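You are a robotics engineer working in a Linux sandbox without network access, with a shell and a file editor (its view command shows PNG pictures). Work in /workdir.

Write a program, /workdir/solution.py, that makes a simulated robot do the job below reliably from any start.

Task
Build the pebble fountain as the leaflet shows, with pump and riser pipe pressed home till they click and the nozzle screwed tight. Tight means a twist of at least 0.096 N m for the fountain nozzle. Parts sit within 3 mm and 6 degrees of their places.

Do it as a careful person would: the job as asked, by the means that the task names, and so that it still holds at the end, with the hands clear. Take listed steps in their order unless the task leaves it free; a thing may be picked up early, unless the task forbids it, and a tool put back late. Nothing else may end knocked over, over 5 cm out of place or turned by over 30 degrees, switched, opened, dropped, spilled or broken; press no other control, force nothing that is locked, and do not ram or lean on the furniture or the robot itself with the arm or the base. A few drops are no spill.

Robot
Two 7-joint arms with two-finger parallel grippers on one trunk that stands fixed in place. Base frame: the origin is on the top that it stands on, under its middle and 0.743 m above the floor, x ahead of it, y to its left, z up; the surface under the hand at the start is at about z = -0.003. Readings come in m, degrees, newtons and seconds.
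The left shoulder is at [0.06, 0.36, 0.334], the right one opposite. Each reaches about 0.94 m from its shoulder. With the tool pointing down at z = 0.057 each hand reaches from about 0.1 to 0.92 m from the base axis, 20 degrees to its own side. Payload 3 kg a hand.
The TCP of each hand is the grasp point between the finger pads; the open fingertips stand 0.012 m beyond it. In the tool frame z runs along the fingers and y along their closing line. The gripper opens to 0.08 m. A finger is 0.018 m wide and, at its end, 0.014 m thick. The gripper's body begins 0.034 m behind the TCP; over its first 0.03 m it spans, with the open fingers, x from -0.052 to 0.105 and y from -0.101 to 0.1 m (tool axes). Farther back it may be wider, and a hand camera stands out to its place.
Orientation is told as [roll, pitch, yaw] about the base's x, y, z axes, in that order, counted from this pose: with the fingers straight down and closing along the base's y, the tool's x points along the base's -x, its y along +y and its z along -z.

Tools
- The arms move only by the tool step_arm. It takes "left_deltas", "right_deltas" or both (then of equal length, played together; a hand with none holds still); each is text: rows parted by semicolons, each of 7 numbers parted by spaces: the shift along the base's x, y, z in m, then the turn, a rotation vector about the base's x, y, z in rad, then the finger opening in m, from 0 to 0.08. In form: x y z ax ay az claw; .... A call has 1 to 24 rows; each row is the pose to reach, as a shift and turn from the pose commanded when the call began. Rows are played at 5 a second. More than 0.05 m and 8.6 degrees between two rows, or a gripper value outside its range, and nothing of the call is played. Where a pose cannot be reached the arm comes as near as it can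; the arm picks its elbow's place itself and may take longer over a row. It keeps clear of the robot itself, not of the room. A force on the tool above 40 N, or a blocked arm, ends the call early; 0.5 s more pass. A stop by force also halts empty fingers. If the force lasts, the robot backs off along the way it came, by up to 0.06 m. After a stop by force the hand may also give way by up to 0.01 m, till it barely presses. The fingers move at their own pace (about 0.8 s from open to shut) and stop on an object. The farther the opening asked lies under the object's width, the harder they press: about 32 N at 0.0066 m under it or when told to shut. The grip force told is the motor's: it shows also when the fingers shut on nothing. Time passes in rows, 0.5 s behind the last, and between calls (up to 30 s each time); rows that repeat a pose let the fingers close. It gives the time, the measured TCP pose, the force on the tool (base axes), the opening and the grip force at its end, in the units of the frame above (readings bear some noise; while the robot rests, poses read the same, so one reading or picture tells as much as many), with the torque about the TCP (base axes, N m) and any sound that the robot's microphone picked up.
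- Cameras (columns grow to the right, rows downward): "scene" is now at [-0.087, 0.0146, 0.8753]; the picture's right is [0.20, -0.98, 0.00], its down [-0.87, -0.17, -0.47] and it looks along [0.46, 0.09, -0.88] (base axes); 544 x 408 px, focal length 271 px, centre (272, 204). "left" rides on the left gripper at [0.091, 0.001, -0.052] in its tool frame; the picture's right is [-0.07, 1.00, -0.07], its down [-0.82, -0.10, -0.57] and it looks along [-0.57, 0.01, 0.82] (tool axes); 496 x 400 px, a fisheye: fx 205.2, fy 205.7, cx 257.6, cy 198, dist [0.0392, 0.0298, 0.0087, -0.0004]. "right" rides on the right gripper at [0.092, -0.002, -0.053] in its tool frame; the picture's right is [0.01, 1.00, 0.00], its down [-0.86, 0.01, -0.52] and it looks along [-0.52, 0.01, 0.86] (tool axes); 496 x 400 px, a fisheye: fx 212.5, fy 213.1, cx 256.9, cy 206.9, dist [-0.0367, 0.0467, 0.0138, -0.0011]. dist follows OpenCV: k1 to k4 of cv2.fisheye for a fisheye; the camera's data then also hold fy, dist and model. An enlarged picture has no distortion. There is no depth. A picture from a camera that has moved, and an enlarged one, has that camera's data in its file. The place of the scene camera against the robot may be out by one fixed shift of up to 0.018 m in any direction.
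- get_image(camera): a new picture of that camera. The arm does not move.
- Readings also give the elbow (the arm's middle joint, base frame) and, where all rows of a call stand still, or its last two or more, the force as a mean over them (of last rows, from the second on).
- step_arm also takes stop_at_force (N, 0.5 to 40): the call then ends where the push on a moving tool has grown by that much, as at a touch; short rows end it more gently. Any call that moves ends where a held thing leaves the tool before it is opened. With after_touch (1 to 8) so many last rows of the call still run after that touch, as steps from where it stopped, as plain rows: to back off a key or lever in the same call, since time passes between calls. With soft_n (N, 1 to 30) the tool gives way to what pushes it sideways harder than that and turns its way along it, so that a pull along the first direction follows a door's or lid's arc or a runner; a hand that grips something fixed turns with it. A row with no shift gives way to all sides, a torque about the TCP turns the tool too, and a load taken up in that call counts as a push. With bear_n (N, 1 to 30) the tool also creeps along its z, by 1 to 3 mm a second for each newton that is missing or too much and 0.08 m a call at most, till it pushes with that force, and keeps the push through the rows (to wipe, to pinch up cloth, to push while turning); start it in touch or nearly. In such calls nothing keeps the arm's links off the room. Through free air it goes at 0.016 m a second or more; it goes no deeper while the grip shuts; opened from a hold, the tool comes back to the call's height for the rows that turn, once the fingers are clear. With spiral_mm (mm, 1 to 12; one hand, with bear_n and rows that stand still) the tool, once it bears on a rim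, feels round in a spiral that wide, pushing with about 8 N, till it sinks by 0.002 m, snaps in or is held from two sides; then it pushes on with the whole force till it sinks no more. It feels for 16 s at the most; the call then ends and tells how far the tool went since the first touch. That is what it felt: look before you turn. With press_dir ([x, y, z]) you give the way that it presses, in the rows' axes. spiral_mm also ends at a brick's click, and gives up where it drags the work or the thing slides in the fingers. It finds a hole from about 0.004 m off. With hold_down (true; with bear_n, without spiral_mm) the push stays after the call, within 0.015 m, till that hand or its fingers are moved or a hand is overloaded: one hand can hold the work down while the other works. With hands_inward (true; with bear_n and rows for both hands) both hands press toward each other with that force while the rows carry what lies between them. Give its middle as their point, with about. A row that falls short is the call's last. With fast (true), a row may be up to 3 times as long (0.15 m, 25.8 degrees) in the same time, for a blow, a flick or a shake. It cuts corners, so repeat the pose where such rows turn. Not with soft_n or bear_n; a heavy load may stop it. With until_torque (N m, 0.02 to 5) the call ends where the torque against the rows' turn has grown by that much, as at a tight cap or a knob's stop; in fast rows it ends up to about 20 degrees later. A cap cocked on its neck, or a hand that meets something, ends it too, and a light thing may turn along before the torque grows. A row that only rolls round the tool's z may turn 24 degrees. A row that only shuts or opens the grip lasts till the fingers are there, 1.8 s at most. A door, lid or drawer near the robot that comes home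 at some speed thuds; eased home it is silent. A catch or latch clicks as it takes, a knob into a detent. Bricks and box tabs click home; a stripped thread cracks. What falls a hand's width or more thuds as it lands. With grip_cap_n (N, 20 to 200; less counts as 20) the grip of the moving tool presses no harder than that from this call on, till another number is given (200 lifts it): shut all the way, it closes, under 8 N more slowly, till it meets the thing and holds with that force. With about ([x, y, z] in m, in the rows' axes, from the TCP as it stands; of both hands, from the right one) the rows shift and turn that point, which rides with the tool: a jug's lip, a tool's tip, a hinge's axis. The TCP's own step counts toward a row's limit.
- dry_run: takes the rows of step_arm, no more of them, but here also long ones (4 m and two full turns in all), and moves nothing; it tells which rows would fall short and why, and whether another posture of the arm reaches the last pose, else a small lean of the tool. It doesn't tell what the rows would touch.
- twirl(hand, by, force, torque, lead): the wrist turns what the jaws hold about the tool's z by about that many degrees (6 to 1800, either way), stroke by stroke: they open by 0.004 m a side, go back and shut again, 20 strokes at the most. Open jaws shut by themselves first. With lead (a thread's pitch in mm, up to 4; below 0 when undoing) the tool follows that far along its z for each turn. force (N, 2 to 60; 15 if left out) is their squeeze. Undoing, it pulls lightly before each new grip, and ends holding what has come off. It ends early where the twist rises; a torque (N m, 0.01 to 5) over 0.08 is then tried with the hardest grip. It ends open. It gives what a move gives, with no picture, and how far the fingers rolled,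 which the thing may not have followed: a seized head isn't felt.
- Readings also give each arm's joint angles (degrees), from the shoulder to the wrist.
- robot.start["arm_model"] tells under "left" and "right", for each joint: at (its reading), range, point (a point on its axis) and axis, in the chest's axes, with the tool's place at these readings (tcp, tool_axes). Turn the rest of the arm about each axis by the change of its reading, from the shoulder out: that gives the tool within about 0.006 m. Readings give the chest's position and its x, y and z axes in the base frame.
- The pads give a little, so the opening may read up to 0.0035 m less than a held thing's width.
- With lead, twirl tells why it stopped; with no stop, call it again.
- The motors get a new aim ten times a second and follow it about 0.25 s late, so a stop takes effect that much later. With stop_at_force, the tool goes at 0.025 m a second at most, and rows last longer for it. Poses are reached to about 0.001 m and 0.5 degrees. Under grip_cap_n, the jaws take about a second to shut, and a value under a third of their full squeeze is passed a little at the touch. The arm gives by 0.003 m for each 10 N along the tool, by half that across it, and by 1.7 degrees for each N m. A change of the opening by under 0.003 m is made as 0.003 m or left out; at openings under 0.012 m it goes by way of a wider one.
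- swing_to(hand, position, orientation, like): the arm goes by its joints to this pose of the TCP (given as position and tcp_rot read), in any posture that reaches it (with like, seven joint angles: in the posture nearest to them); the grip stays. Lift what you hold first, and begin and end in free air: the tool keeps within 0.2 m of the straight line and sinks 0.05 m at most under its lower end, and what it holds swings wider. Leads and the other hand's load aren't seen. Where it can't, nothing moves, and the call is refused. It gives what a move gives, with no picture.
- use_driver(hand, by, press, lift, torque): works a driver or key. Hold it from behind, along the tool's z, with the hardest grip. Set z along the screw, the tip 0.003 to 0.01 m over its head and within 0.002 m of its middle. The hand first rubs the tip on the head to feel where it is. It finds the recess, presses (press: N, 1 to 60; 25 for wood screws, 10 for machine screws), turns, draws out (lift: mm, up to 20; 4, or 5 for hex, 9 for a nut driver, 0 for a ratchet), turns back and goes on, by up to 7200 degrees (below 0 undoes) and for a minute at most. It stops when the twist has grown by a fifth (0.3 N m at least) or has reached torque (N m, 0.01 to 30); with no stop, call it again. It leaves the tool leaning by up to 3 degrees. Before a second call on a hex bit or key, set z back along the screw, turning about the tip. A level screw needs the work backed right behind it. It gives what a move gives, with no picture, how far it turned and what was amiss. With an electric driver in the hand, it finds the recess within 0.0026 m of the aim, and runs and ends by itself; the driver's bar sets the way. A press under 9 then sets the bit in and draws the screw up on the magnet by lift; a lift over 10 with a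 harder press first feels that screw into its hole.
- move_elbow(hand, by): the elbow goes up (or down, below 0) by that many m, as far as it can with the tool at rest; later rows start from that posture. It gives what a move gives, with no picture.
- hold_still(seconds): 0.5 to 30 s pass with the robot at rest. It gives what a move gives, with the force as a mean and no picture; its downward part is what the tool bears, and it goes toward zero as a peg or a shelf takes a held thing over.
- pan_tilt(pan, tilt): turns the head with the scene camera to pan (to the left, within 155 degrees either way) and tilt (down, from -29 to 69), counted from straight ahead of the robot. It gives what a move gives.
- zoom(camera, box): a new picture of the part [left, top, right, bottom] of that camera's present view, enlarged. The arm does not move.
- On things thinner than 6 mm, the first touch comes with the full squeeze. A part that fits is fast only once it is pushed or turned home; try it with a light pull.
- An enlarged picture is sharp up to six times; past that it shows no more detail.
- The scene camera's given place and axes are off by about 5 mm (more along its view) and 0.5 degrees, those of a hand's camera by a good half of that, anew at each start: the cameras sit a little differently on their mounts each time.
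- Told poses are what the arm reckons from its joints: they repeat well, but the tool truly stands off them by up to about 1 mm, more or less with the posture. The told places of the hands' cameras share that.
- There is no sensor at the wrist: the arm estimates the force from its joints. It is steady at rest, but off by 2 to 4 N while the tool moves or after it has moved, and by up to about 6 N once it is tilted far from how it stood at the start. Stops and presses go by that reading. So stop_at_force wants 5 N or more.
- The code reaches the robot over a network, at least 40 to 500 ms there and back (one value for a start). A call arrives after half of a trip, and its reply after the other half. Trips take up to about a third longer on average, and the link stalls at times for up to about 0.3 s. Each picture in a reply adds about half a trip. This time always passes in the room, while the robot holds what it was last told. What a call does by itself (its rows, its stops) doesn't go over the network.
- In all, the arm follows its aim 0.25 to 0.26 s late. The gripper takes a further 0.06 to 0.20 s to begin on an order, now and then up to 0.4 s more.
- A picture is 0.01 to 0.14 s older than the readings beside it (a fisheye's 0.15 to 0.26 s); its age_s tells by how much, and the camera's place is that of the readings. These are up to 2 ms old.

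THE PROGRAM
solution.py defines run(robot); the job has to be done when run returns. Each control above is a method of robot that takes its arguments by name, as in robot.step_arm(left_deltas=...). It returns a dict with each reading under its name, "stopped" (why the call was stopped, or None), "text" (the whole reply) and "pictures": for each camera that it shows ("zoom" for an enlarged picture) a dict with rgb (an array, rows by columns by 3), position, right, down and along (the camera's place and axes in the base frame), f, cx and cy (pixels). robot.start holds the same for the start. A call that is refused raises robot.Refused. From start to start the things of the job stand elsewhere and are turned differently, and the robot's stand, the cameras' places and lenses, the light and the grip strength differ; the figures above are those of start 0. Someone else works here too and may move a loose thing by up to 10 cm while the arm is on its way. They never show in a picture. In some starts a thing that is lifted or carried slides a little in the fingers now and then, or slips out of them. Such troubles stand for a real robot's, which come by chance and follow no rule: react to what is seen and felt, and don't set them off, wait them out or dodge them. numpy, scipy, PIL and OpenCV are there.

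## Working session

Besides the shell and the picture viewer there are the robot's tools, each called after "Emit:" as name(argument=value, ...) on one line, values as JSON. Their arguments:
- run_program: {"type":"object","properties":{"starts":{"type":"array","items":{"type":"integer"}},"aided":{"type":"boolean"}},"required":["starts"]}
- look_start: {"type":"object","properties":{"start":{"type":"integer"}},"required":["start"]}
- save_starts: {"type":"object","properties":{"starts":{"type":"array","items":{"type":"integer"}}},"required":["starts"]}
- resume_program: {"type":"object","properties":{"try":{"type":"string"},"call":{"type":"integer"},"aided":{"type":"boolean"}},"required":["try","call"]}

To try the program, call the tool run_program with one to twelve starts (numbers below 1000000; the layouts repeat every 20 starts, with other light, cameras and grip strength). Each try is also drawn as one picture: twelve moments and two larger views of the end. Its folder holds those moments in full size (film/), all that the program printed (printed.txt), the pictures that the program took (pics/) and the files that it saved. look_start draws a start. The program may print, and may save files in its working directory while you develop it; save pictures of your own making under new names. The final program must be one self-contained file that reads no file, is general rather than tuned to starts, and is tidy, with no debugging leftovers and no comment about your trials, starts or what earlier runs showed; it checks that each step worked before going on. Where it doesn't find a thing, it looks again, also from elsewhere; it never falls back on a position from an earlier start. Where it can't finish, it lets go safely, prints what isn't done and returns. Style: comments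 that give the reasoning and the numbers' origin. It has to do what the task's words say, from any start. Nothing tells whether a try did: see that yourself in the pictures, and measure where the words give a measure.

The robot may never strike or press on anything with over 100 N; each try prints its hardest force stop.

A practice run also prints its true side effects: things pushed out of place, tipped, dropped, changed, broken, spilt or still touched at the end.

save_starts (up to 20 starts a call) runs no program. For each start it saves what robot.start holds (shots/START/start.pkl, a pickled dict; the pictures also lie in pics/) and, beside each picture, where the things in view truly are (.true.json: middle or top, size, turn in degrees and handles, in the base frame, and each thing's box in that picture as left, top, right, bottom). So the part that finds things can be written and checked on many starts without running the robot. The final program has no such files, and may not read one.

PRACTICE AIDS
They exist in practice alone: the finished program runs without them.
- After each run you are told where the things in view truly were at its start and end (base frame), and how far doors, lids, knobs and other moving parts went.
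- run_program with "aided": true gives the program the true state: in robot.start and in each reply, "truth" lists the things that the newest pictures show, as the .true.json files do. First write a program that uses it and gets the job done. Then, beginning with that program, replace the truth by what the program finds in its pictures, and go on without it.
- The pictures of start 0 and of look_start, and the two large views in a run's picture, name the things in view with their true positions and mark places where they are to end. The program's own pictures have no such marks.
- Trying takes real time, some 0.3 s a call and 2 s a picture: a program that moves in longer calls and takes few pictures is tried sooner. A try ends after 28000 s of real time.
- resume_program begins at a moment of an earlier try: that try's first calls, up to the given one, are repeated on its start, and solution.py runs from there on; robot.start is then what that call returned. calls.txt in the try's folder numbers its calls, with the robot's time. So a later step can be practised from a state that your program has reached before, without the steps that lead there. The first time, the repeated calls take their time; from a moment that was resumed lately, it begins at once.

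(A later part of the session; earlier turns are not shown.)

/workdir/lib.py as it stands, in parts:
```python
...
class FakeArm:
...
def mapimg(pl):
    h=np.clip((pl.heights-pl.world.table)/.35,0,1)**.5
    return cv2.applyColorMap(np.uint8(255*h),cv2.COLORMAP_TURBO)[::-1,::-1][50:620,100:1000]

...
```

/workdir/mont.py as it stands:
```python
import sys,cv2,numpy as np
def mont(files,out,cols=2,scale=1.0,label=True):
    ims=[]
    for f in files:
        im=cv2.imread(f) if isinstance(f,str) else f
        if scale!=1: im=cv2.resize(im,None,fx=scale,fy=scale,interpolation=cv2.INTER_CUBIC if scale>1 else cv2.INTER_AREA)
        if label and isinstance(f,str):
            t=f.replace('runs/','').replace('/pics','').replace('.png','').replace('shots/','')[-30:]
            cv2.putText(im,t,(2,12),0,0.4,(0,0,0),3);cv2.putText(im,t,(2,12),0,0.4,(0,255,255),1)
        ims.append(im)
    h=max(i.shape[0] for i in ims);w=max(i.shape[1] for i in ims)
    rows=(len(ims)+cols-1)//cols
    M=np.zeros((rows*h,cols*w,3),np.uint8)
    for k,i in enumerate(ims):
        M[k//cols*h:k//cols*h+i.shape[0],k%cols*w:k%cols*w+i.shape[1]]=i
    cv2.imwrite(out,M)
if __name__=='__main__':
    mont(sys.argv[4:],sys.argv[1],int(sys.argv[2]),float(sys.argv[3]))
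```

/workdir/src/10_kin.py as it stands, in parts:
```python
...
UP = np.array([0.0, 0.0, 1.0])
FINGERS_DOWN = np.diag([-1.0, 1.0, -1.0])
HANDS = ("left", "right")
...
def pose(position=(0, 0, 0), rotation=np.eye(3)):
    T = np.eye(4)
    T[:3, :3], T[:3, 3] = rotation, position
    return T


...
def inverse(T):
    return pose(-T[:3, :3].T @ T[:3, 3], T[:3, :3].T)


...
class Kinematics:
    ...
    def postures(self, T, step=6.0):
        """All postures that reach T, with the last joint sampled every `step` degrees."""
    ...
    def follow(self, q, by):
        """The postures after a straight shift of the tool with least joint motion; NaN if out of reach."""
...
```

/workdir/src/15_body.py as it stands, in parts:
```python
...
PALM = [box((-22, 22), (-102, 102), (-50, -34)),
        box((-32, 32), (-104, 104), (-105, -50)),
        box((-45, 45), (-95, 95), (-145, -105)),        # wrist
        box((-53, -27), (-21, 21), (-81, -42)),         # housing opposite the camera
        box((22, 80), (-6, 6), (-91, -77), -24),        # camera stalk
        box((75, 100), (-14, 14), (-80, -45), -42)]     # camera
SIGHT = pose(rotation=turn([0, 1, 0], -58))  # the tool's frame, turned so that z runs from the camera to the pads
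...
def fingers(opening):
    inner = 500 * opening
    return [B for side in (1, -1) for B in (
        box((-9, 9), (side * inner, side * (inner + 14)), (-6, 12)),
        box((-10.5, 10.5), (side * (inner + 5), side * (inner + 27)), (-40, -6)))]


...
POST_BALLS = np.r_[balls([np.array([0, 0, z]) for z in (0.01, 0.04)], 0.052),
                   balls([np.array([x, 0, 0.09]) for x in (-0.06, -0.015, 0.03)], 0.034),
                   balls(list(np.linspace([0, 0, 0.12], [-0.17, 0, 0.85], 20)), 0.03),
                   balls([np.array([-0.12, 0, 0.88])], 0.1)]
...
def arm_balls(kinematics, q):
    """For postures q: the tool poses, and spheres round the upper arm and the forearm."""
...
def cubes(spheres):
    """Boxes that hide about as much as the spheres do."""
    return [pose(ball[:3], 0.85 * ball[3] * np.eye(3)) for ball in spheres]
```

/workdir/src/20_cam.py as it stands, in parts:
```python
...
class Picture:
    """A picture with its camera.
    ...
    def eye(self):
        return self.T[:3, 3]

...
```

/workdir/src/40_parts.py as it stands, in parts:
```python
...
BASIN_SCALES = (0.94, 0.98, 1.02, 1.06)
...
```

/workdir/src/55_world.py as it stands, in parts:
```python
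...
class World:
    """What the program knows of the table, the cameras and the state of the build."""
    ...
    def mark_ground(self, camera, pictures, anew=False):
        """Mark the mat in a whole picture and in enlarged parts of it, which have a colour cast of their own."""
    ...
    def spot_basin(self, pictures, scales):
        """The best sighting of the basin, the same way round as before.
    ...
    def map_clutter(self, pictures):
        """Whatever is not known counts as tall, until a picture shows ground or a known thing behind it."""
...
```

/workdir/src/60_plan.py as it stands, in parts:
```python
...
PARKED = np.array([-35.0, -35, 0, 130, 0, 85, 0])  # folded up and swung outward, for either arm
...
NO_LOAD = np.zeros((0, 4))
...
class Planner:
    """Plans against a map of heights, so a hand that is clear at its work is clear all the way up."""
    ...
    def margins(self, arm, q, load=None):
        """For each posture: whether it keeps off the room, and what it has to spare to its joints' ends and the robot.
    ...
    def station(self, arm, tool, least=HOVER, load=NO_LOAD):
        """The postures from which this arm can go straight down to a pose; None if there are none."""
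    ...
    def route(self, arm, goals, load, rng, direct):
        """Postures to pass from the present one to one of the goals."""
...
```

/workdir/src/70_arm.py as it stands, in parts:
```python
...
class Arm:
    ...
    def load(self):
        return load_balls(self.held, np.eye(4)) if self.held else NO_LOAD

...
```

```bash
cd /workdir && cat dev.py lib.py lg.sh why.sh; cat tmp/x.py
```

```text
# ======================= development harness (not in the final file)
import pickle,time,sys,os,traceback
def tilt_of(T): return np.degrees(np.arccos(np.clip(T[2, 2], -1, 1)))
np.set_printoptions(suppress=True,precision=2,linewidth=200)
cv2.setNumThreads(1)
LOG=open('log.txt','w',buffering=1)
KINDS={k.name:k for k in [s[0] for s in STEPS]+[BASIN,BOARD,LEAFLET]}
class Proxy:
    def __init__(s,r): s.r=r;s.n=0;s.start=r.start;s.Refused=r.Refused;s.truth=None
    def __getattr__(s,name):
        def call(**kw):
            s.n+=1
            try: L=getattr(s.r,name)(**kw)
            except s.Refused as e: print(s.n,name,'REFUSED',str(e)[:40],kw.get('hand'),[a.q.tolist() for a in JOB.arms if a.hand==kw.get('hand')],np.round(kw.get('like',0),1).tolist(),file=LOG);raise
            if name not in('zoom','get_image'):
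                h=kw.get('hand') or ('left' if 'left_deltas' in kw else 'right');f=sys._getframe(1);st=[]
                while f and len(st)<9: st.append(f.f_code.co_name);f=f.f_back
                x={k:v for k,v in L.items() if k in('heard','fingers rolled') or 'reach' in k or 'hardest press' in k}
                print(s.n,'%.0f'%L['clock'],'<'.join(a for a in st[2:] if a[0]!='<' and a not in("build","run","fill","play","follow","glide","swing","finish")),h[0],(np.array(L[h+'_position'])*1000).round(1),'F',L[h+'_contact_force'],'w',L[h+'_gripper_width'],('STOP '+L['stopped'][:70]) if L['stopped'] else '',x or '',file=LOG)
            return L
        return call
KINDS.update({k.name+str(i):v for k in list(KINDS.values()) for i,v in enumerate(k.sides)})
def plain(t): return t and ([n for n,k in KINDS.items() if k is t.kind][0],t.T,t.scale,t.quality)
def unplain(d): return d and Thing(KINDS[d[0]],*d[1:])
def overlay(fit,pic,size=230):
    k=size/pic.size.max();im=cv2.resize((255*(pic.rgb[:,:,::-1]/255.)**.65).astype(np.uint8),None,fx=k,fy=k,interpolation=cv2.INTER_AREA)
    P=model_edges(fit.shape,fit.T,fit.scale,pic)[0]
    for u in pic.project(P)[pic.shows(P)]: cv2.circle(im,tuple((((u+.5)*k-.5)*16).round().astype(int)),12,(255,0,255),-1,cv2.LINE_AA,4)
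    out=np.zeros((size,size,3),np.uint8);out[:im.shape[0],:im.shape[1]]=im[::-1,::-1][:size,:size];return out
_init=Fit.__init__;NF=[0]
def _fit(s,shape,pictures,T,scale,sigma,*a,**k):
    s.dev=[p.mount for p in pictures],T,scale,sigma;_init(s,shape,pictures,T,scale,sigma,*a,**k)
def record(s,who):
    cams,T,scale,sigma=s.dev;pictures=s.pictures
    NF[0]+=1;d=JOB.world.checked;tag='%02d_%03d_%s'%(d,NF[0],who)
    print('  fit',tag,STEPS[min(d,18)][0].name,'sup %.2f/%.2f'%(s.support,s.closeness),'mv',s.moved[sigma>1e-4].round(1),'at',(1000*s.T[:3,3]).round(1),'%.1f sc %.3f'%(yaw_of(s.T),s.scale),file=LOG)
    for i,p in enumerate(pictures[-2:]):
        im=overlay(s,p);cv2.putText(im,'%d %s %.2f'%(d,who[:10],s.support),(2,12),0,.4,(0,255,255),1);cv2.imwrite('f%s_%d.jpg'%(tag,i),im)
    pickle.dump(dict(T0=T,T=s.T,scale0=scale,scale=s.scale,sigma=sigma,kit=JOB.world.scale,support=s.support,tools=[a.tool for a in JOB.arms],pics=[dict({k:v for k,v in p.__dict__.items() if k not in('rgb','tints','bare','robot')},mount=c,rgb=cv2.imencode('.jpg',p.rgb,[1,97,7,0x111111])[1]) for p,c in zip(pictures,cams)]),open('f%s.pkl'%tag,'wb'))
Fit.__init__=_fit
_fill=Job.fill
def dump(s,name):
    W=s.world;R=s.rig.robot
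    pickle.dump(dict(start={k:v for k,v in R.start.items() if k!='truth'},world={k:v for k,v in W.__dict__.items() if k in('mounts','clutter','bare','done','checked')},fallen=[k.name for k in W.fallen],one={k:plain(getattr(W,k)) for k in('basin','board')},many={k:[plain(t) for t in getattr(W,k)] for k in('loose','leaflets','mistaken')},mat=W.mat,arms=[(a.tool,a.opening,a.q,plain(a.held)) for a in s.arms]),open('%s%d.pkl'%(name,R.n),'wb'))
def fill(s,seat):
    W=s.world;dump(s,'s')
    if W.done>=UNTIL: raise KeyboardInterrupt
    print('== step',W.done,seat.kind.name,'call',s.rig.robot.n,'cpu %.0f'%time.process_time(),'loose',len(W.loose),file=LOG)
    try: _fill(s,seat)
    except Trouble: dump(s,'t');raise
Job.fill=fill
_take=Job.take
def take(s,arm,part,grip):
    _take(s,arm,part,grip)
    if s.world.done in DROPS:
        DROPS.remove(s.world.done);rng=np.random.default_rng(int(1e5*abs(part.place[0])))
        arm.glide(shifted(arm.tool,rng.choice([0,.02,.08,.15])*UP));v=rng.normal(0,.2,3)*[1,1,0]
        arm.glide(pose(arm.tool[:3,3]+.01*UP,from_rotvec(v)@arm.tool[:3,:3]))
        k=arm.held.kind.whole;arm.held=None;arm.jaws(.08);s.world.fallen.add(k);raise Trouble('dev drop')
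Job.take=take
_plan=Job.plan
def plan(s,seat,parts):
    t=time.process_time();m=_plan(s,seat,parts)
    if m.goal is not seat or m.part.kind.tipped or m.cost>9: print('  in plan %.1f'%m.cost,'drag' if m.dragged else 'fit' if m.goal is seat else 'lay' if m.goal.kind.tipped else 'stand',m.take.arm.hand,'lean %.0f'%(180-tilt_of(m.take.tool)),m.part.place,m.goal.place,'%.0fs'%(time.process_time()-t),file=LOG)
    return m
Job.plan=plan
_run=run;_jinit=Job.__init__
def jinit(s,robot):
    global JOB
    JOB=s
    if not RESUME: return _jinit(s,robot)
    D=pickle.load(open('/workdir/runs/%s/s%d.pkl'%RESUME,'rb'));now=robot.start;robot.start=D['start'];robot.n=RESUME[1]
    _jinit(s,robot);W=s.world;W.__dict__.update(D['world']);W.mat=D['mat'];s.calibrated=True
    s.rig.do('hold_still',seconds=.5)
    for k,v in D['one'].items(): setattr(W,k,unplain(v))
    for k,v in D['many'].items(): setattr(W,k,[unplain(x) for x in v])
    for a,d in zip(s.arms,D['arms']): a.opening=d[1]
    W.fallen={KINDS[n] for n in D['fallen']}
    def once(): del s.survey
    s.survey=once
Job.__init__=jinit
def run(robot):
    t=time.time()
    try: _run(Proxy(robot))
    except KeyboardInterrupt: pass
    except Exception: print(traceback.format_exc()[-700:])
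    print('steps',JOB.world.done,'calls',JOB.rig.robot.n,'real %.0f cpu %.0f'%(time.time()-t,time.process_time()),'MB',__import__('resource').getrusage(0).ru_maxrss//1024)
RESUME=None;UNTIL=99;DROPS=[]
import glob,pickle,time,sys
for f in sorted(glob.glob('src/*.py')): exec(compile(open(f).read(),f,'exec'))
from mont import mont
def tilt_of(T): return np.degrees(np.arccos(np.clip(T[2, 2], -1, 1)))
np.set_printoptions(suppress=True,precision=2,linewidth=200)
SURV=sorted(glob.glob('runs/02[78]_start*/survey.pkl'))
STARTS=[int(f[14:16]) for f in SURV]
def surv(s): return pickle.load(open([f for f in SURV if f'start{s}/' in f][0],'rb'))
def survpics(S):
    K={h:Kinematics(S['start'],h) for h in HANDS};out=[]
    for cam,key,d,L in S['pics']:
        sc=cubes(POST_BALLS[:-1])
        for h in HANDS:
            T,u,f=arm_balls(K[h],L[h+'_joint angles'])
            sc+=cubes(np.r_[u[0],f[0],stand_balls(K[h].shoulder)])+[T[0]@B for B in PALM+fingers(.08)]
        p=Picture(d,None,np.eye(4),sc,key!='zoom');p.camera=cam;out.append(p)
    return out
def drawon(pic,things,gamma=.7,label=True):
    im=(255*(pic.rgb[:,:,::-1]/255.)**gamma).astype(np.uint8)
    for t in things:
        P,_=model_edges(t.kind.shape if hasattr(t,'kind') else t.shape,t.T,t.scale,pic)
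        U=pic.project(P)[pic.shows(P)]
        for u in U: cv2.circle(im,tuple((u*16).round().astype(int)),14,(255,0,255),-1,cv2.LINE_AA,4)
        if len(U) and label and hasattr(t,'kind'): cv2.putText(im,'%s %.2f'%(t.kind.name[:3],t.quality),tuple(U.max(0).astype(int)),0,.4,(0,255,255),1)
    return im
NAMES={'fountain basin':BASIN,'filter cartridge':FILTER,'candle cup':CUP,'white pebble':WHITE,'grey pebble':GREY,'fountain deck':DECK,'black pebble':BLACK,'red pebble':RED,'tea light':LIGHT,'spacer ring':RING,'fountain pump':PUMP,'yellow pebble':YELLOW}
def markall(P,W):
    I=[i for i,p in enumerate(P) if p.whole]
    for a,b in zip(I,I[1:]+[len(P)]): W.mark_ground('x',P[a:b],True)
    return P
def trueworld(s):
    S=surv(s);P=survpics(S);tr=S['truth'][0]
    markall(P,World())
    W=World();W.basin=Thing(BASIN,upright([*tr['centre'][:2],tr['foot_top_z'][0]],tr['yaw']),tr['size'][0]/.251)
    W.basin.T=upright(W.basin.place,-90+wrap(yaw_of(W.basin.T)+90,180));W.line_up_scene(P[:9])
    for p in P: p.remount(W.mounts[p.camera]);p.screens+=W.basin.boxes()
    return S,P,W
exec(open('learn.py').read())

KINDS={k.name:k for k in {s[0] for s in STEPS}}
class FakeArm:
    def __init__(s,start,h):
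        s.hand=h;s.kinematics=Kinematics(start,h);s.stand=stand_balls(s.kinematics.shoulder);s.failures=[];s.q=PARKED
        o=Kinematics(start,HANDS[h=='left']);T,u,f=arm_balls(o,PARKED)
        s.neighbour=np.r_[stand_balls(o.shoulder),u[0],f[0],hand_balls(T,NO_LOAD)[0]]
def loadworld(s):
    D=pickle.load(open(f'tmp/w{s}.pkl','rb'));W=World();W.basin=Thing(BASIN,D['basin'],D['scale']);W.board=Thing(BOARD,D['board'],W.scale);W.clutter=D['clutter'];W.bare=D.get('bare')
    W.loose=[Thing(KINDS[n],T,W.scale,q) for n,T,q in D['loose']]
    W.leaflets=[Thing(LEAFLET,*l) for l in D.get('leaflets',[])]
    return W,[FakeArm(D['start'],h) for h in HANDS]
def mapimg(pl):
    h=np.clip((pl.heights-pl.world.table)/.35,0,1)**.5
    return cv2.applyColorMap(np.uint8(255*h),cv2.COLORMAP_TURBO)[::-1,::-1][50:620,100:1000]

def loadfit(f):
    D=pickle.load(open(f,'rb'));P=[]
    for d in D['pics']:
        p=Picture.__new__(Picture);p.__dict__.update(d);p.rgb=cv2.imdecode(p.rgb,1);p.remount(p.mount);P.append(p)
    return D,P

KINDS.update({k.name:k for k in (BASIN,BOARD,LEAFLET)});KINDS.update({k.name+str(i):v for k in list(KINDS.values()) for i,v in enumerate(k.sides)})
def unplain(d): return d and Thing(KINDS[d[0]],*d[1:])
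def loadstate(pat):
    "pat like 040*71/t716"
    D=pickle.load(open(glob.glob(f'runs/{pat}.pkl')[0],'rb'));W=World();W.__dict__.update(D['world'])
    for k,v in D['one'].items(): setattr(W,k,unplain(v))
    for k,v in D['many'].items(): setattr(W,k,[unplain(x) for x in v])
    A=[FakeArm(D['start'],h) for h in HANDS]
    for a,d in zip(A,D['arms']): a.tool,a.opening,a.q,a.held=*d[:3],unplain(d[3])
    return W,A
import json,os
def loadpics(run,lo,hi,W):
    "survey pictures of a run, from its pics folder"
    D=pickle.load(open(glob.glob(f'runs/{run}/s*.pkl')[0],'rb'));st=D['start'];A=[FakeArm(st,h) for h in HANDS];out=[];br={}
    for h in HANDS:
        tool=pose(st[h+'_position'],Rotation.from_euler('xyz',st[h+'_tcp_rot'],degrees=True).as_matrix()@FINGERS_DOWN);br[h]=Picture(st['pictures'][h],tool@SIGHT).bracket
    for f in sorted(glob.glob(f'runs/{run}/pics/*.png'),key=lambda f:int(os.path.basename(f).split('_')[0])):
        n,key=os.path.basename(f)[:-4].split('_')
        if key!='zoom': cam=key
        if not lo<=int(n)<=hi: continue
        d=json.load(open(f[:-3]+'json'));d['rgb']=cv2.imread(f)[:,:,::-1];car=None if cam=='scene' else Picture(d).T@inverse(br[cam])
        sc=cubes(POST_BALLS[:-1])
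        for a in A:
            T,u,fo=arm_balls(a.kinematics,PARKED);sc+=cubes(a.stand)
            sc+=[car@inverse(SIGHT)@B for B in PALM+fingers(.08)] if a.hand==cam else cubes(np.r_[u[0],fo[0]])+[T[0]@B for B in PALM+fingers(.08)]
        p=Picture(d,car,W.mounts[cam],sc,key!='zoom');p.n=n
        out.append(p)
    return markall(out,W)
#!/bin/sh
# lg.sh RUN_START(e.g. 033*61) [from-step [to-step]] : compact log
f=$(ls -d /workdir/runs/$1)/log.txt
awk -v a=${2:-0} -v b=${3:-99} '/^== step/{s=$3} s>=a && s<=b' $f | grep -E "^  fit|==|  in |STOP|REFUSED|heard|rolled|push|^!!" | grep -v "_hold " | sed -e 's/stopped in row//; s/(.* hand): the force on the tool changed.*//; s/ seen [0-9.]*//; s/ clo [0-9.]*//; s/^  fit [0-9]*_\([0-9a-z_]*\) [a-z ]* sup/\1/; s/  */ /g' | awk '{k=$1; sub(/^[0-9]*_/,"",k); if(!(k=="measure_seat" && k==p)) print; p=k}' | cut -c1-${W:-140}
#!/bin/sh
# why.sh RUN_START [n] : lines before each trouble
grep -B${2:-1} "^!!" $(ls -d /workdir/runs/$1)/log.txt | grep -v "^--" | sed 's/  */ /g; s/hand out of reach, approached as far as the arm can//' | cut -c1-${W:-300}
from lib import *
for pat in ('043*93/t218','043*72/t231','043*78/t420'):
    W,A=loadstate(pat);seat=W.seated(STEPS[W.done])
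    for a in A: a.q=PARKED
    part=[t for t in W.loose if t.kind.whole is seat.kind][0]
    if '93' in pat: part.kind=FILTER.sides[0];part.T=part.T@upright([0,0,0],90)
    for _ in range(5):
        pl=Planner(W,A,part)
        for way in ('fitting','staging','dragging'):
            t=time.time();m=getattr(pl,way)(part,seat);print(way,'%.1fs'%(time.time()-t),end=' ')
            if m: break
        if not m: print('NONE');break
        print('cost %.1f'%m.cost,m.take.arm.hand,'lean %.0f'%(180-tilt_of(m.take.tool)),part.place,'->',m.goal.place,m.goal.kind.tipped)
        if m.goal is seat: break
        part.kind,part.T=m.goal.kind,m.goal.T
```

```bash
cd /workdir && cat src/50_find.py
```

```text
# ---------------------------------------------------------------- finding things

# The stretch of table that is mapped (m): all that the hands can reach.
MAP_FROM, MAP_TO = np.array([-0.3, -1.1]), np.array([1.1, 1.1])
FINE, COARSE = 0.002, 0.01


def map_cells(step, z):
    x, y = (low + step * np.arange(round((high - low) / step)) for low, high in zip(MAP_FROM, MAP_TO))
    return np.stack(np.meshgrid(x, y, [z], indexing="ij"), -1)[:, :, 0]


def tones(picture):
    """For each pixel, in logarithms: green over red, green over blue, and lightness."""
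    log = np.log(picture.smooth() + DARK_LEVEL)
    return np.dstack([log[..., 1] - log[..., 0], log[..., 1] - log[..., 2], log.mean(2)])


# How far the tones of a bare surface stray: shade changes its lightness far more than its hue.
MAT_SPREAD, WOOD_SPREAD = np.array([0.08, 0.12, 1.1]), np.array([0.1, 0.18, 0.3])


def mat_tone(picture, table):
    """The mat is the greenest of the common tones on the table ahead."""
    points = map_cells(0.02, table)[20:48, 30:80].reshape(-1, 3)
    found = picture.sample(picture.project(points[picture.shows(points)])[None], tones(picture))[0]
    scaled = found / MAT_SPREAD
    common = cKDTree(scaled).query_ball_point(scaled, 0.5, return_length=True)
    return found[np.argmax(common * (common > common.max() / 4) * np.exp(10 * found[:, 0]))]


def against(pixels, tone, spread):
    """The pixels' tones less a surface's, which first settles on this picture, and where they match it."""
    off = pixels - tone
    for _ in range(2):
        near = off[::4, ::4][np.linalg.norm(off[::4, ::4] / spread, axis=2) < 1]
        if len(near) > 300:
            off -= np.median(near, 0)
    # Shade goes deeper than sheen goes bright.
    return off, np.linalg.norm(np.maximum(off * [1, 1, 1.5], -off) / spread, axis=2) < 1


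class Thing:
    def __init__(self, kind, T, scale, quality=1.0):
        self.kind, self.T, self.scale, self.quality = kind, T, scale, quality

    @property
    def place(self):
        return self.T[:3, 3]

    @property
    def top(self):
        return max(solid[:, 2].max() for solid in self.solids())

    @property
    def summit(self):
        return np.r_[self.place[:2], self.top]

    @property
    def whole(self):
        """The same thing as the upright sort, whichever side it lies on."""
        lie = pose(self.kind.lie[:3, 3] * self.scale / 1000, self.kind.lie[:3, :3])
        return Thing(self.kind.whole, self.T @ lie, self.scale, self.quality)

    def at(self, T):
        return Thing(self.kind, T, self.scale, self.quality)

    def solids(self):
        return [apply(self.T, solid * self.scale / 1000) for solid in self.kind.solids]

    def boxes(self):
        return [self.T @ box(*(self.scale * np.array([s.min(0), s.max(0)]).T)) for s in self.kind.solids]

    def footprint(self):
        return cv2.convexHull(np.float32(1000 * self.solids()[0][:, :2]))

    def overlaps(self, other):
        a, b = self.footprint(), other.footprint()
        return cv2.intersectConvexConvex(a, b)[0] > 0.2 * min(cv2.contourArea(a), cv2.contourArea(b))


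def edge_image(picture, bare, blur):
    return np.dstack([np.log(picture.smooth(blur) + DARK_LEVEL) @ OPPONENT.T,
                      cv2.GaussianBlur(np.float32(bare), (0, 0), blur)])


def best_match(shape, scale, places, yaws, step, picture, image):
    """The place and turn at which a shape's edges meet the most contrast; places are `step` mm apart."""
    middle = places.mean(0)
    best = -1, None, scale
    for yaw in yaws:
        points, directions = (x[::3] for x in model_edges(shape, upright(middle, yaw), scale, picture))
        apart = max(1.0, 0.8 * step * pixels_per_mm(picture, points.mean(0)))
        across = apart * edge_pixels(picture, points, directions)[1]
        pixels = picture.project(points + (places - middle)[:, None])
        change = picture.sample(pixels + across, image) - picture.sample(pixels - across, image)
        contrast = np.linalg.norm(change[..., :3], axis=2)
        score = np.mean((contrast / (contrast + 0.15) + abs(change[..., 3])) * picture.holds(pixels), 1)
        if score.max() > best[0]:
            best = score.max(), upright(places[score.argmax()], yaw), scale
    return best


def match_near(shape, thing, picture, far, turned=0):
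    """The best pose for a shape within `far` mm and `turned` degrees of where a thing is thought to be."""
    steps = np.linspace(-far, far, 21) / 1000
    places = thing.place + np.stack(np.meshgrid(steps, steps, [0]), -1).reshape(-1, 3)
    step, yaws = far / 10, yaw_of(thing.T) + np.arange(-turned, turned + 1, 2)
    size = pixels_per_mm(picture, model_edges(shape, thing.T, thing.scale, picture)[0].mean(0))
    image = edge_image(picture, np.zeros(picture.rgb.shape[:2]), 0.4 * step * size)
    return best_match(shape, thing.scale, places, yaws, step, picture, image)[1]


class Search:
    """Looks for parts that stand at height z in one picture; `bare` marks the empty ground in it."""

    def __init__(self, picture, bare, z, within=None):
        self.picture, self.bare, self.z = picture, bare, z
        coarse = map_cells(5 * COARSE, z)
        if within is None:
            within = coarse[picture.holds(picture.project(coarse), 0)]
        low, high = within.min(0) - 0.05, within.max(0) + 0.05
        self.cells = np.stack(np.meshgrid(*(np.arange(low[k], high[k], FINE) for k in (0, 1)), [z],
                                          indexing="ij"), -1)[:, :, 0]
        # Ground that shows through a part's hole (13 mm) does not count as ground.
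        ground = cv2.medianBlur(np.uint8(picture.marked(self.cells, bare)), 3)
        self.ground = cv2.morphologyEx(ground, cv2.MORPH_OPEN, disc(0.007 / FINE))
        self.tints = picture.sample(picture.project(self.cells), picture.tints)
        self.inland = 1000 * FINE * cv2.distanceTransform(1 - self.ground, cv2.DIST_L2, 5).clip(0, 999)

    def patches(self, kind, step):
        """Groups of places where an island in the ground is about as wide as the part."""
        body = kind.solids[0]
        half_width, height = np.ptp(body[:, :2], axis=0).min() / 2, body[:, 2].max()
        around = 2 * int((min(kind.radius, 3 * half_width) + 0.3 * height + 15) / 1000 / FINE) + 1
        # A straight shore leaves this share of ground in the window; an island leaves more.
        shore = 0.5 - self.inland / (1000 * FINE * around)
        fits = cv2.blur(np.float32(self.ground), (around, around)) > shore + 0.05
        fits &= (self.inland > 0.75 * half_width) & (self.inland < 1.15 * half_width + 0.5 * height + 3)
        fits &= cv2.blur(np.float32(kind.coloured(self.tints)), (int(half_width / 500 / FINE),) * 2) > 0.3
        every = max(1, round(step / 1000 / FINE))
        labels, count = ndimage.label(fits[::every, ::every], np.ones((3, 3)))
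        eye = self.picture.eye
        for label, window in enumerate(ndimage.find_objects(labels), 1):
            places = self.cells[::every, ::every][window][labels[window] == label]
            yield places + (eye - places) * [1, 1, 0] * height / 2000 / (eye[2] - self.z)

    def standing_free(self, thing):
        """The share of a thing's silhouette that is not ground and has ground just outside it."""
        picture = self.picture
        inside = picture.silhouette(thing.solids())
        if not inside.any():
            return 0.0
        out = (cv2.distanceTransform(np.uint8(~inside), cv2.DIST_L2, 3) - 1.5) / pixels_per_mm(picture, thing.place)
        # A shiny part tints the ground for some 5 mm around it.
        return self.bare[(out > 3) & (out < 9)].mean() * (1 - self.bare[inside].mean())

    def sightings(self, kind, scales):
        """All that may be such a part, each with a quality of up to 1; of several scales, the best is refined."""
        step = max(2.0, kind.radius / 25)
        yaws = np.linspace(0, 180, int(kind.radius / step) + 4 if kind.period else 1, endpoint=False)
        image = edge_image(self.picture, self.bare, 0.7 + 0.15 * step)
        matches = [(*max((best_match(kind.rough, scale, places, yaws, step, self.picture, image)
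                          for scale in scales), key=first), places) for places in self.patches(kind, step)]
        sigma = doubt(across=2 * step, yaw=10 * bool(kind.period), size=len(scales) - 1)
        found = []
        for score, T, scale, places in sorted(matches, key=first)[-5:]:
            if score > 0.55:
                # The circles of a round part also match each other, so its island's middle is tried too.
                guesses = [T] if kind.period else [T, upright(places.mean(0))]
                fit = best_fit(kind, [self.picture], guesses, scale, sigma, step, rough=True)
                thing = Thing(kind, fit.T, fit.scale)
                thing.quality = fit.closeness * fit.seen ** 0.5 * (0.2 + 0.8 * self.standing_free(thing))
                thing.pic = self.picture  #DEV
                found.append(thing)
        return found

    def leaflets(self):
        """Poses and scales for the leaflets: pale cards that face the robot, with ground at their lower edge."""
        shore = self.cells[::2, ::2][abs(self.inland[::2, ::2] - 4) < 3]
        middle = shore + LEAFLET_FACE.mean(0) / 1000
        pale = LEAFLET.coloured(self.picture.tints) & ~self.bare
        pale = cv2.blur(np.float32(pale), (int(250 * pixels_per_mm(self.picture, middle.mean(0))),) * 2)
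        shore = shore[self.picture.marked(middle, pale > 0.5) & self.picture.shows(middle)]
        image, yaws = edge_image(self.picture, self.bare, 1.2), np.arange(-30, 31, 2)
        while len(shore):
            _, T, scale = max((best_match(LEAFLET.shape, scale, shore, yaws, 6, self.picture, image)
                               for scale in np.arange(0.85, 1.2, 0.03)), key=first)
            shore = shore[np.linalg.norm(shore - T[:3, 3], axis=1) > 0.4]
            yield T, scale


def closest(fits):
    return max(fits, key=lambda fit: fit.closeness)


def best_fit(kind, pictures, guesses, *more, rough=False):
    """The two ends of a pebble, or of the board, differ only a little, so both are tried."""
    shape, ways = kind.rough if rough else kind.shape, (0, 180) if kind.period == 360 else (0,)
    return closest(Fit(shape, pictures, T @ upright([0, 0, 0], way), *more) for T in guesses for way in ways)
```

```bash
cd /workdir && cut -c1-220 runs/045*80/log.txt | tail -40; ls runs/045*80 | head -30
```

```text
  fit 00_002_calibrate pump sup 0.99/0.80 mv [ 0.2  0.2 -0.2 -0.3 -0.1  0.1] at [407.5 140.4   0.6] -99.8 sc 0.987
20 31 swing_to<travel<visit<look_at<calibrate l [446.  126.1 403.2] F [0.1, 1.9, -0.4] w 0.0799  
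21 35 swing_to<travel<visit<look_at<calibrate l [401.4 183.2 227.2] F [1.6, 1.6, 2.7] w 0.0799  
22 36 swing_to<travel<visit<look_at<calibrate l [400.8 183.3 127.5] F [1.2, 1.0, 1.0] w 0.0799  
23 38 move<visit<look_at l [401.5 182.9 127.3] F [-0.5, 2.4, 0.2] w 0.0799  
  fit 00_003_calibrate pump sup 0.94/0.75 mv [ 0.  -0.1  0.  -0.1  0.2 -0. ] at [407.  142.1  -1.1] -99.8 sc 0.987
26 42 swing_to<travel<visit<look_at<calibrate l [365.8 136.2 127.6] F [1.7, 3.6, 0.6] w 0.0799  
27 43 move<visit<look_at l [364.6 137.3 127.3] F [1.1, 2.0, 2.0] w 0.0799  
  fit 00_004_calibrate pump sup 0.93/0.76 mv [-0.1 -0.1  0.   0.1 -0.2  0.1] at [406.  141.7  -1.3] -99.7 sc 0.987
  in cal [406.87 141.31  -2.64 -99.93   1.     0.18   0.04] 0.996 [ 3.14 -3.17  5.68] 1.0
30 46 swing_to<travel<park<visit<look_at<calibrate l [365.  137.  227.3] F [0.8, 3.5, -1.9] w 0.0799  
31 48 swing_to<travel<park<visit<look_at<calibrate l [357.5 569.6 581.7] F [0.5, 1.0, 0.9] w 0.0799  
32 50 swing_to<travel<park<visit<look_at<calibrate l [358.1 568.5 482. ] F [-1.1, 3.3, 0.6] w 0.0799  
33 54 swing_to<travel<visit<look_at<calibrate r [ 140.  -391.8  688.3] F [-1.5, 1.9, -1.9] w 0.0799  
34 56 swing_to<travel<visit<look_at<calibrate r [ 140.3 -391.9  788.2] F [0.2, -1.2, -1.9] w 0.0799  
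35 59 swing_to<travel<visit<look_at<calibrate r [347.6  -9.5 600.8] F [-1.3, -1.2, 0.7] w 0.0799  
36 61 swing_to<travel<visit<look_at<calibrate r [381.4 167.2 208.5] F [-1.5, -2.1, 2.5] w 0.0799  
37 63 move<visit<look_at r [380.4 166.9 208. ] F [-2.6, -0.6, 0.8] w 0.0799  
  fit 00_005_calibrate pump sup 1.00/0.82 mv [ 0.2 -0.1 -0.3 -0.  -0.1 -0. ] at [406.9 141.   -0.3] -100.1 sc 0.988
43 68 swing_to<travel<visit<look_at<calibrate r [401.4  97.1 293.2] F [0.3, 0.5, -0.7] w 0.0799  
44 70 move<visit<look_at r [402.7  96.9 293.2] F [0.5, 0.6, 0.2] w 0.0799  
  fit 00_006_calibrate pump sup 0.99/0.76 mv [-0.  -0.1 -0.   0.1  0.1 -0. ] at [406.8 139.7   0.1] -100.1 sc 0.988
47 76 withdraw<travel<visit r [402.6  96.7 372.9] F [-2.6, 0.2, -0.6] w 0.0799  
48 81 withdraw<travel<visit r [402.8  96.7 453.3] F [0.7, 0.6, -1.2] w 0.0799  
49 115 swing_to<travel<visit<look_at<calibrate r [433.1 177.3 255.1] F [0.1, 0.9, 0.5] w 0.0799  
50 117 move<visit<look_at r [432.8 177.3 255. ] F [-0.3, 0.9, 0.4] w 0.0799  
  fit 00_007_calibrate pump sup 0.99/0.79 mv [-0.2 -0.1 -0.3 -0.2  0.2 -0. ] at [406.8 142.   -0.3] -100.1 sc 0.988
53 124 swing_to<travel<visit<look_at<calibrate r [361.9 145.9 125.8] F [-2.0, 1.2, -1.7] w 0.0799  
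54 126 move<visit<look_at r [363.4 145.9 125.6] F [-3.3, -0.2, -1.8] w 0.0799  
  fit 00_008_calibrate pump sup 0.94/0.72 mv [-0.  -0.1 -0.2 -0.  -0.3  0.1] at [405.9 140.7  -1.6] -100.1 sc 0.988
  in cal [ 406.8   140.76   -3.58 -100.05    1.     -0.06    0.1 ] 0.999 [-1.68  2.72 -0.37] 0.8
57 132 withdraw<travel<park r [363.5 145.3 205.6] F [-1.4, -0.1, -1.5] w 0.0799  
58 137 withdraw<travel<park r [362.5 145.5 286.1] F [-1.7, -1.5, -2.3] w 0.0799  
59 142 withdraw<travel<park r [363.2 145.4 365.8] F [-0.6, 0.9, -1.4] w 0.0799  
60 147 withdraw<travel<park r [363.3 145.5 445.6] F [-0.4, 1.0, -0.1] w 0.0799  
!! the right arm finds no clear way
!! the right arm finds no clear way
!! the right arm finds no clear way
!! the right arm finds no clear way
!! the right arm finds no clear way
calls.txt
f00_001_calibrate.pkl
f00_001_calibrate_0.jpg
f00_001_calibrate_1.jpg
f00_002_calibrate.pkl
f00_002_calibrate_0.jpg
f00_002_calibrate_1.jpg
f00_003_calibrate.pkl
f00_003_calibrate_0.jpg
f00_003_calibrate_1.jpg
f00_004_calibrate.pkl
f00_004_calibrate_0.jpg
f00_004_calibrate_1.jpg
f00_005_calibrate.pkl
f00_005_calibrate_0.jpg
f00_005_calibrate_1.jpg
f00_006_calibrate.pkl
f00_006_calibrate_0.jpg
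f00_006_calibrate_1.jpg
f00_007_calibrate.pkl
f00_007_calibrate_0.jpg
f00_007_calibrate_1.jpg
f00_008_calibrate.pkl
f00_008_calibrate_0.jpg
f00_008_calibrate_1.jpg
film
film.png
log.txt
pics
printed.txt
```

```bash
cd /workdir && cat src/10_kin.py
```

```text
from collections import namedtuple
from copy import copy
from functools import lru_cache
from itertools import combinations, islice, product

import cv2
import numpy as np
from scipy import ndimage, optimize
from scipy.spatial import cKDTree
from scipy.spatial.transform import Rotation

UP = np.array([0.0, 0.0, 1.0])
FINGERS_DOWN = np.diag([-1.0, 1.0, -1.0])
HANDS = ("left", "right")


class Trouble(Exception):
    """A step did not work out; the caller may try it again."""


class Refusal(Trouble):
    """The robot would not do a call."""


# ---------------------------------------------------------------- geometry

def unit(v):
    v = np.asarray(v, float)
    return v / np.maximum(np.linalg.norm(v, axis=-1, keepdims=True), 1e-12)


def first(row):
    return row[0]


def wrap(angle, period=360.0):
    return (angle + period / 2) % period - period / 2


def turn(axis, degrees):
    """Rotation matrices about one axis, for any array of angles."""
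    k = np.cross(np.eye(3), axis)
    a = np.radians(degrees)[..., None, None]
    return np.eye(3) + np.sin(a) * k + (1 - np.cos(a)) * (k @ k)


def pose(position=(0, 0, 0), rotation=np.eye(3)):
    T = np.eye(4)
    T[:3, :3], T[:3, 3] = rotation, position
    return T


def upright(position, yaw=0.0):
    return pose(position, turn(UP, yaw))


def shifted(T, by):
    return pose(T[:3, 3] + by, T[:3, :3])


def inverse(T):
    return pose(-T[:3, :3].T @ T[:3, 3], T[:3, :3].T)


def apply(T, points):
    return np.asarray(points, float) @ T[:3, :3].T + T[:3, 3]


def yaw_of(T):
    return np.degrees(np.arctan2(T[1, 0], T[0, 0]))


def rotvec(R):
    return Rotation.from_matrix(R).as_rotvec()


def from_rotvec(v):
    return Rotation.from_rotvec(v).as_matrix()


def tool_axes(yaw, lean=0.0):
    """Fingers down, leaning about their closing line; lean > 0 raises the camera's side."""
    return turn(UP, yaw) @ turn([0, 1, 0], lean) @ FINGERS_DOWN


def angle_about(axis, u, v):
    """The angle about axis that takes u to v."""
    cos = np.sum(u * v, -1) - (u @ axis) * (v @ axis)
    return np.degrees(np.arctan2(np.cross(u, v) @ axis, cos))


def two_angles(a, b, u, v, branch):
    """Angles with turn(a) @ turn(b) @ u = v (Paden-Kahan 2); NaN where there are none."""
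    u, v, ab, normal = unit(u), unit(v), a @ b, np.cross(a, b)
    s = (ab * (u @ b) - v @ a) / (ab * ab - 1)
    t = (ab * (v @ a) - u @ b) / (ab * ab - 1)
    rest = (1 - s * s - t * t - 2 * s * t * ab) / (normal @ normal)
    r = branch * np.sqrt(np.where(rest >= 0, rest, np.nan))
    between = s[..., None] * a + t[..., None] * b + r[..., None] * normal
    return angle_about(a, between, v), angle_about(b, u, between)


def rotate(R, v):
    return (R @ v[..., None])[..., 0]


def transposed(R):
    return np.swapaxes(R, -1, -2)


class Kinematics:
    """One arm's model, from robot.start["arm_model"]. Joint angles are in degrees."""

    def __init__(self, start, hand):
        model = start["arm_model"][hand]
        chest = np.array(start["chest position"])
        self.at = np.array(model["at"])
        self.low, self.high = np.array(model["range"]).T
        self.points = np.array(model["point"]) + chest
        self.axes = unit(model["axis"])
        axes = Rotation.from_matrix(np.array(model["tool_axes"]).T).as_matrix()
        self.tool = pose(np.array(model["tcp"]) + chest, axes)
        self.shoulder = self.points[1]

    def forward(self, q):
        """Tool poses, joint points and joint axes for postures q (n by 7)."""
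        q = np.atleast_2d(q)
        R, p = np.tile(np.eye(3), (len(q), 1, 1)), np.zeros((len(q), 3))
        points, axes = [], []
        for point, axis, angle in zip(self.points, self.axes, (q - self.at).T):
            points.append(R @ point + p)
            axes.append(R @ axis)
            R = R @ turn(axis, angle)
            p = points[-1] - R @ point
        T = np.tile(np.eye(4), (len(q), 1, 1))
        T[:, :3, :3], T[:, :3, 3] = R, p
        return T @ self.tool, np.stack(points, 1), np.stack(axes, 1)

    def jacobian(self, q):
        T, points, axes = self.forward(q)
        linear = np.cross(axes, T[:, None, :3, 3] - points)
        return T, transposed(np.concatenate([linear, axes], 2))

    def postures(self, T, step=6.0):
        """All postures that reach T, with the last joint sampled every `step` degrees."""
        a, shoulder, elbow, wrist = self.axes, self.shoulder, self.points[3], self.points[5]
        t7 = np.arange(self.low[6] + 3, self.high[6] - 3, step) - self.at[6]
        G = T @ inverse(self.tool)
        R = G[:3, :3] @ turn(a[6], -t7)
        reach = apply(G, self.points[6]) + R @ (wrist - self.points[6]) - shoulder
        # The distance from shoulder to wrist sets the elbow; it keeps the side it bends to.
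        upper, fore = shoulder - elbow, wrist - elbow
        cos = (upper @ upper + fore @ fore - np.sum(reach**2, 1))
        cos /= 2 * np.linalg.norm(upper) * np.linalg.norm(fore)
        bend = angle_about(a[3], upper, fore)
        t4 = np.sign(bend) * np.degrees(np.arccos(np.where(abs(cos) <= 1, cos, np.nan))) - bend
        R4 = turn(a[3], t4)
        found = []
        for wrist_branch in (1, -1):
            t5, t6 = two_angles(a[4], a[5], rotate(transposed(R), -reach),
                                transposed(R4) @ upper - fore, wrist_branch)
            R3 = R @ transposed(R4 @ turn(a[4], t5) @ turn(a[5], t6))
            for shoulder_branch in (1, -1):
                t1, t2 = two_angles(a[0], a[1], a[2], R3 @ a[2], shoulder_branch)
                rest = transposed(turn(a[0], t1) @ turn(a[1], t2)) @ R3
                t3 = angle_about(a[2], a[3], rest @ a[3])
                found.append(np.stack([t1, t2, t3, t4, t5, t6, t7], 1))
        middle = (self.low + self.high) / 2
        q = np.concatenate(found)
        q = middle + wrap(q[np.isfinite(q).all(1)] + self.at - middle)
        return q[self.slack(q) > 1]

    def slack(self, q):
        """Degrees left to the nearest joint end."""
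        return np.minimum(q - self.low, self.high - q).min(-1)

    def strain(self, q, easy):
        """About 1 for easy postures; it grows near joint ends and where the tool loses a freedom."""
        weakest = np.linalg.svd(self.jacobian(q)[1], compute_uv=False)[:, -1]
        return np.sum(((q - easy) / 120) ** 2, 1) + 12 / self.slack(q) + 0.06 / weakest

    def follow(self, q, by):
        """The postures after a straight shift of the tool with least joint motion; NaN if out of reach."""
        q = np.atleast_2d(q).copy()
        begin = self.forward(q)[0]
        steps = int(np.linalg.norm(by) / 0.02) + 1
        for k in range(1, steps + 3):
            T, J = self.jacobian(q)
            E = begin[:, :3, :3] @ transposed(T[:, :3, :3])
            twist = (E - transposed(E))[:, [2, 0, 1], [1, 2, 0]] / 2
            error = np.c_[begin[:, :3, 3] + np.multiply(by, min(k / steps, 1)) - T[:, :3, 3], twist]
            pull = np.linalg.solve(J @ transposed(J) + 1e-5 * np.eye(6), error[..., None])
            q += np.degrees((transposed(J) @ pull)[..., 0])
        q[np.linalg.norm(error, axis=1) > 0.002] = np.nan
        return q
```

```bash
cd /workdir && sed -n '47,64p' runs/045*80/calls.txt | cut -c1-330; ls runs/045*80/pics | head -8; ls runs/045*80/pics | tail -4; ls runs/*_start{0,20,40,60}/s*.pkl | head -4; cat runs/045*80/printed.txt
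```

```text
47 76.0 s step_arm
48 81.0 s step_arm
49 115.2 s swing_to
50 116.8 s step_arm
51 117.0 s zoom
52 117.4 s zoom
53 124.3 s swing_to
54 125.9 s step_arm
55 126.1 s zoom
56 126.5 s zoom
57 131.9 s step_arm
58 137.1 s step_arm
59 142.2 s step_arm
60 147.4 s step_arm
000_left.json
000_left.png
000_right.json
000_right.png
000_scene.json
000_scene.png
007_scene.json
007_scene.png
068_zoom.json
068_zoom.png
069_zoom.json
069_zoom.png
runs/007_start20/survey.pkl
runs/026_start20/survey.pkl
runs/027_start40/survey.pkl
runs/029_start60/s79.pkl
the right arm finds no clear way
the right arm finds no clear way
the right arm finds no clear way
the right arm finds no clear way
the right arm finds no clear way
the right arm finds no clear way
the right arm finds no clear way
the right arm finds no clear way
Not done: pump, filter, filter, pipe, deck, grey pebble, ring, red pebble, ring, white pebble, ring, black pebble, ring, yellow pebble, nozzle, cup, cup, tea light, tea light
steps 0 calls 60 real 417 cpu 193 MB 183ls: cannot access 'runs/*_start0/s*.pkl': No such file or directory
```

View /workdir/runs/045_start80/film.png

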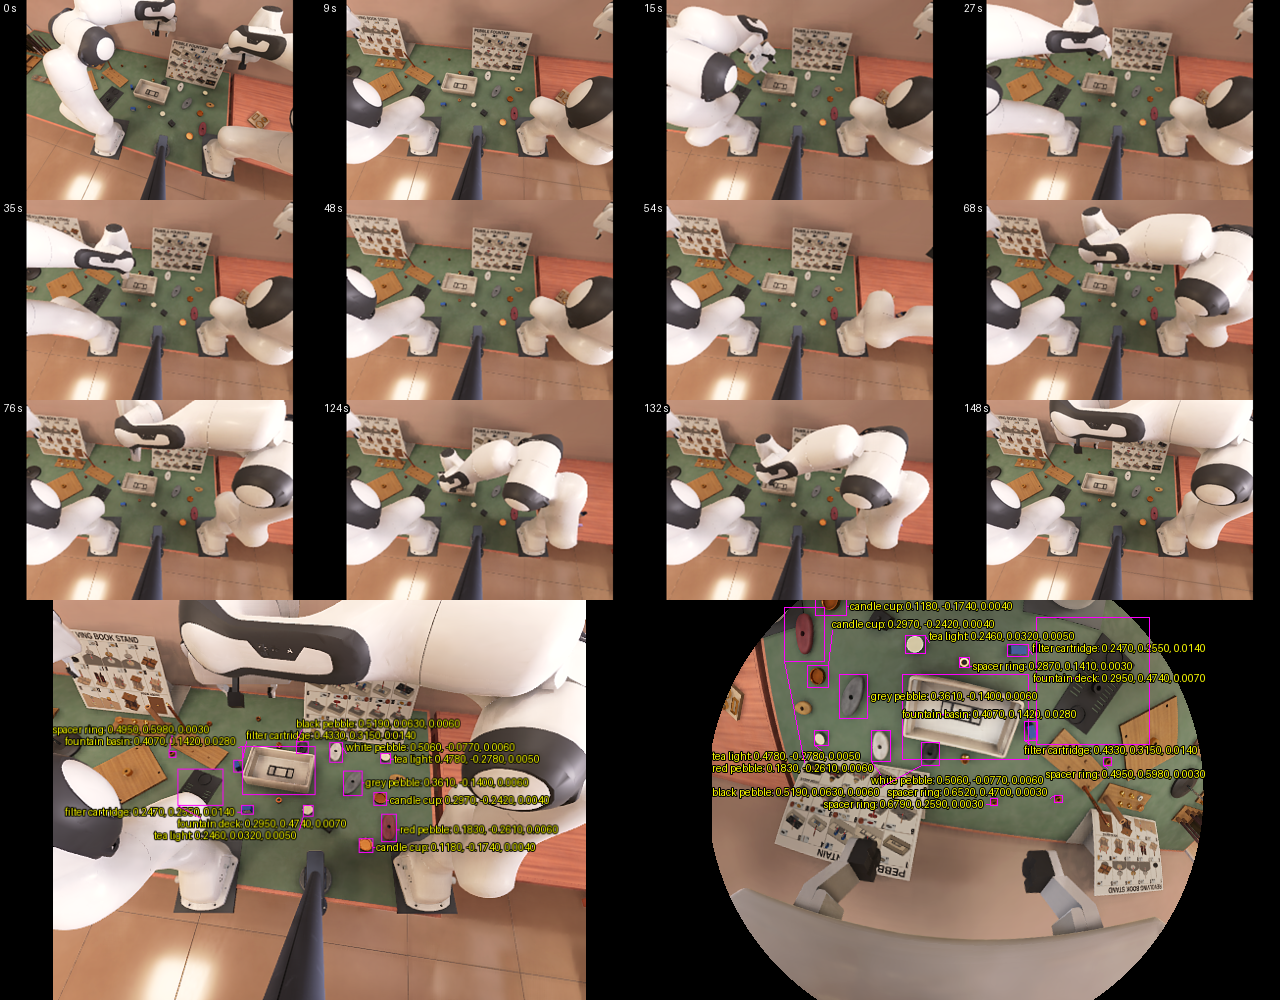

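```bash
cd /workdir && cat > tmp/y.py <<'E'
from lib import *
st=pickle.load(open('runs/029_start60/s79.pkl','rb'))['start']
A=[FakeArm(st,h) for h in HANDS]
f='runs/045_start80/pics/007_scene.png';d=json.load(open(f[:-3]+'json'));d['rgb']=cv2.imread(f)[:,:,::-1]
sc=cubes(POST_BALLS[:-1])
for a in A:
    T,u,fo=arm_balls(a.kinematics,PARKED);sc+=cubes(a.stand)+cubes(np.r_[u[0],fo[0]])+[T[0]@B for B in PALM+fingers(.08)]
p=Picture(d,None,np.eye(4),sc,True);W=World();P=W.mark_ground('scene',[p],True)
W.basin=W.spot_basin(P,BASIN_SCALES);W.map_clutter(P)
pl=Planner(W,A,None,.04);cv2.imwrite('tmp/a.png',mapimg(pl))
arm=A[1];h='right'
tool=pose(st[h+'_position'],Rotation.from_euler('xyz',st[h+'_tcp_rot'],degrees=True).as_matrix()@FINGERS_DOWN);br=Picture(st['pictures'][h],tool@SIGHT).bracket
f='runs/045_start80/pics/069_zoom.png';d=json.load(open(f[:-3]+'json'));d['rgb']=cv2.imread(f)[:,:,::-1]
T=Picture(d).T@inverse(br)@inverse(SIGHT);print(T)
s=pl.station(arm,T,0);print(s.postures,s.strain)
rng=np.random.default_rng(0)
for q in s.postures[[0,3,-1]]:
  for up in (0,.16,.32):
    arm.q=arm.kinematics.follow(q,up*UP)[0];t=time.time()
    try: r=pl.route(arm,[PARKED],NO_LOAD,rng,True);print(up,arm.q,len(r),time.time()-t)
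    except Trouble as e: print(up,arm.q,e,pl.margins(arm,arm.q,NO_LOAD))
print(pl.margins(arm,PARKED,NO_LOAD))
E
./py tmp/y.py
```

```text
[[-0.99 -0.14  0.08  0.36]
 [-0.14  0.99 -0.05  0.16]
 [-0.07 -0.06 -1.    0.13]
 [ 0.    0.    0.    1.  ]]
[[ 63.51  24.73  -2.85 116.35  -6.55  39.5   58.  ]
 [ 49.93  25.21  11.08 116.03 -15.59  40.51  64.  ]
 [ 76.43  25.64 -16.06 116.41   2.41  39.32  52.  ]
 [ 36.69  27.24  24.88 115.46 -24.83  42.46  70.  ]
 [ 88.02  27.8  -27.96 116.21  11.39  39.94  46.  ]
 [ 24.59  31.04  37.9  114.64 -34.45  45.59  76.  ]
 [ 98.03  31.14 -38.43 115.75  20.52  41.44  40.  ]
 [106.55  35.73 -47.71 115.04  29.94  43.98  34.  ]] 2.8522461232931735
0 [ 63.51  24.73  -2.85 116.35  -6.55  39.5   58.  ] 2 0.3456566333770752
0.16 [ 63.63  11.03  -2.57 110.27  -5.66  59.23  56.03] 2 0.015666484832763672
0.32 [63.81  6.95 -2.44 92.03 -5.12 81.47 54.18] 1 0.007881641387939453
0 [ 36.69  27.24  24.88 115.46 -24.83  42.46  70.  ] 3 0.13660502433776855
0.16 [ 32.75  12.68  30.29 110.02 -13.51  60.2   61.33] 2 0.014023065567016602
0.32 [32.61  8.06 31.38 91.91 -9.61 81.95 57.17] 1 0.0071887969970703125
0 [106.55  35.73 -47.71 115.04  29.94  43.98  34.  ] the right arm finds no clear way (array([ True]), array([[0.53, 0.04, 0.13, 0.39, 0.37, 0.2 , 0.22, 0.03, 0.22]]))
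0.16 [117.28  21.15 -61.44 109.95  15.1   60.5   41.97] the right arm finds no clear way (array([ True]), array([[0.43, 0.11, 0.1 , 0.4 , 0.34, 0.21, 0.25, 0.09, 0.28]]))
0.32 [119.84  14.85 -66.22  91.96   8.28  81.77  45.21] the right arm finds no clear way (array([ True]), array([[0.4 , 0.1 , 0.11, 0.45, 0.37, 0.22, 0.32, 0.12, 0.31]]))
(array([ True]), array([[0.4 , 0.35, 0.7 , 0.25, 0.22, 0.22, 0.24, 0.15, 0.57]]))
```

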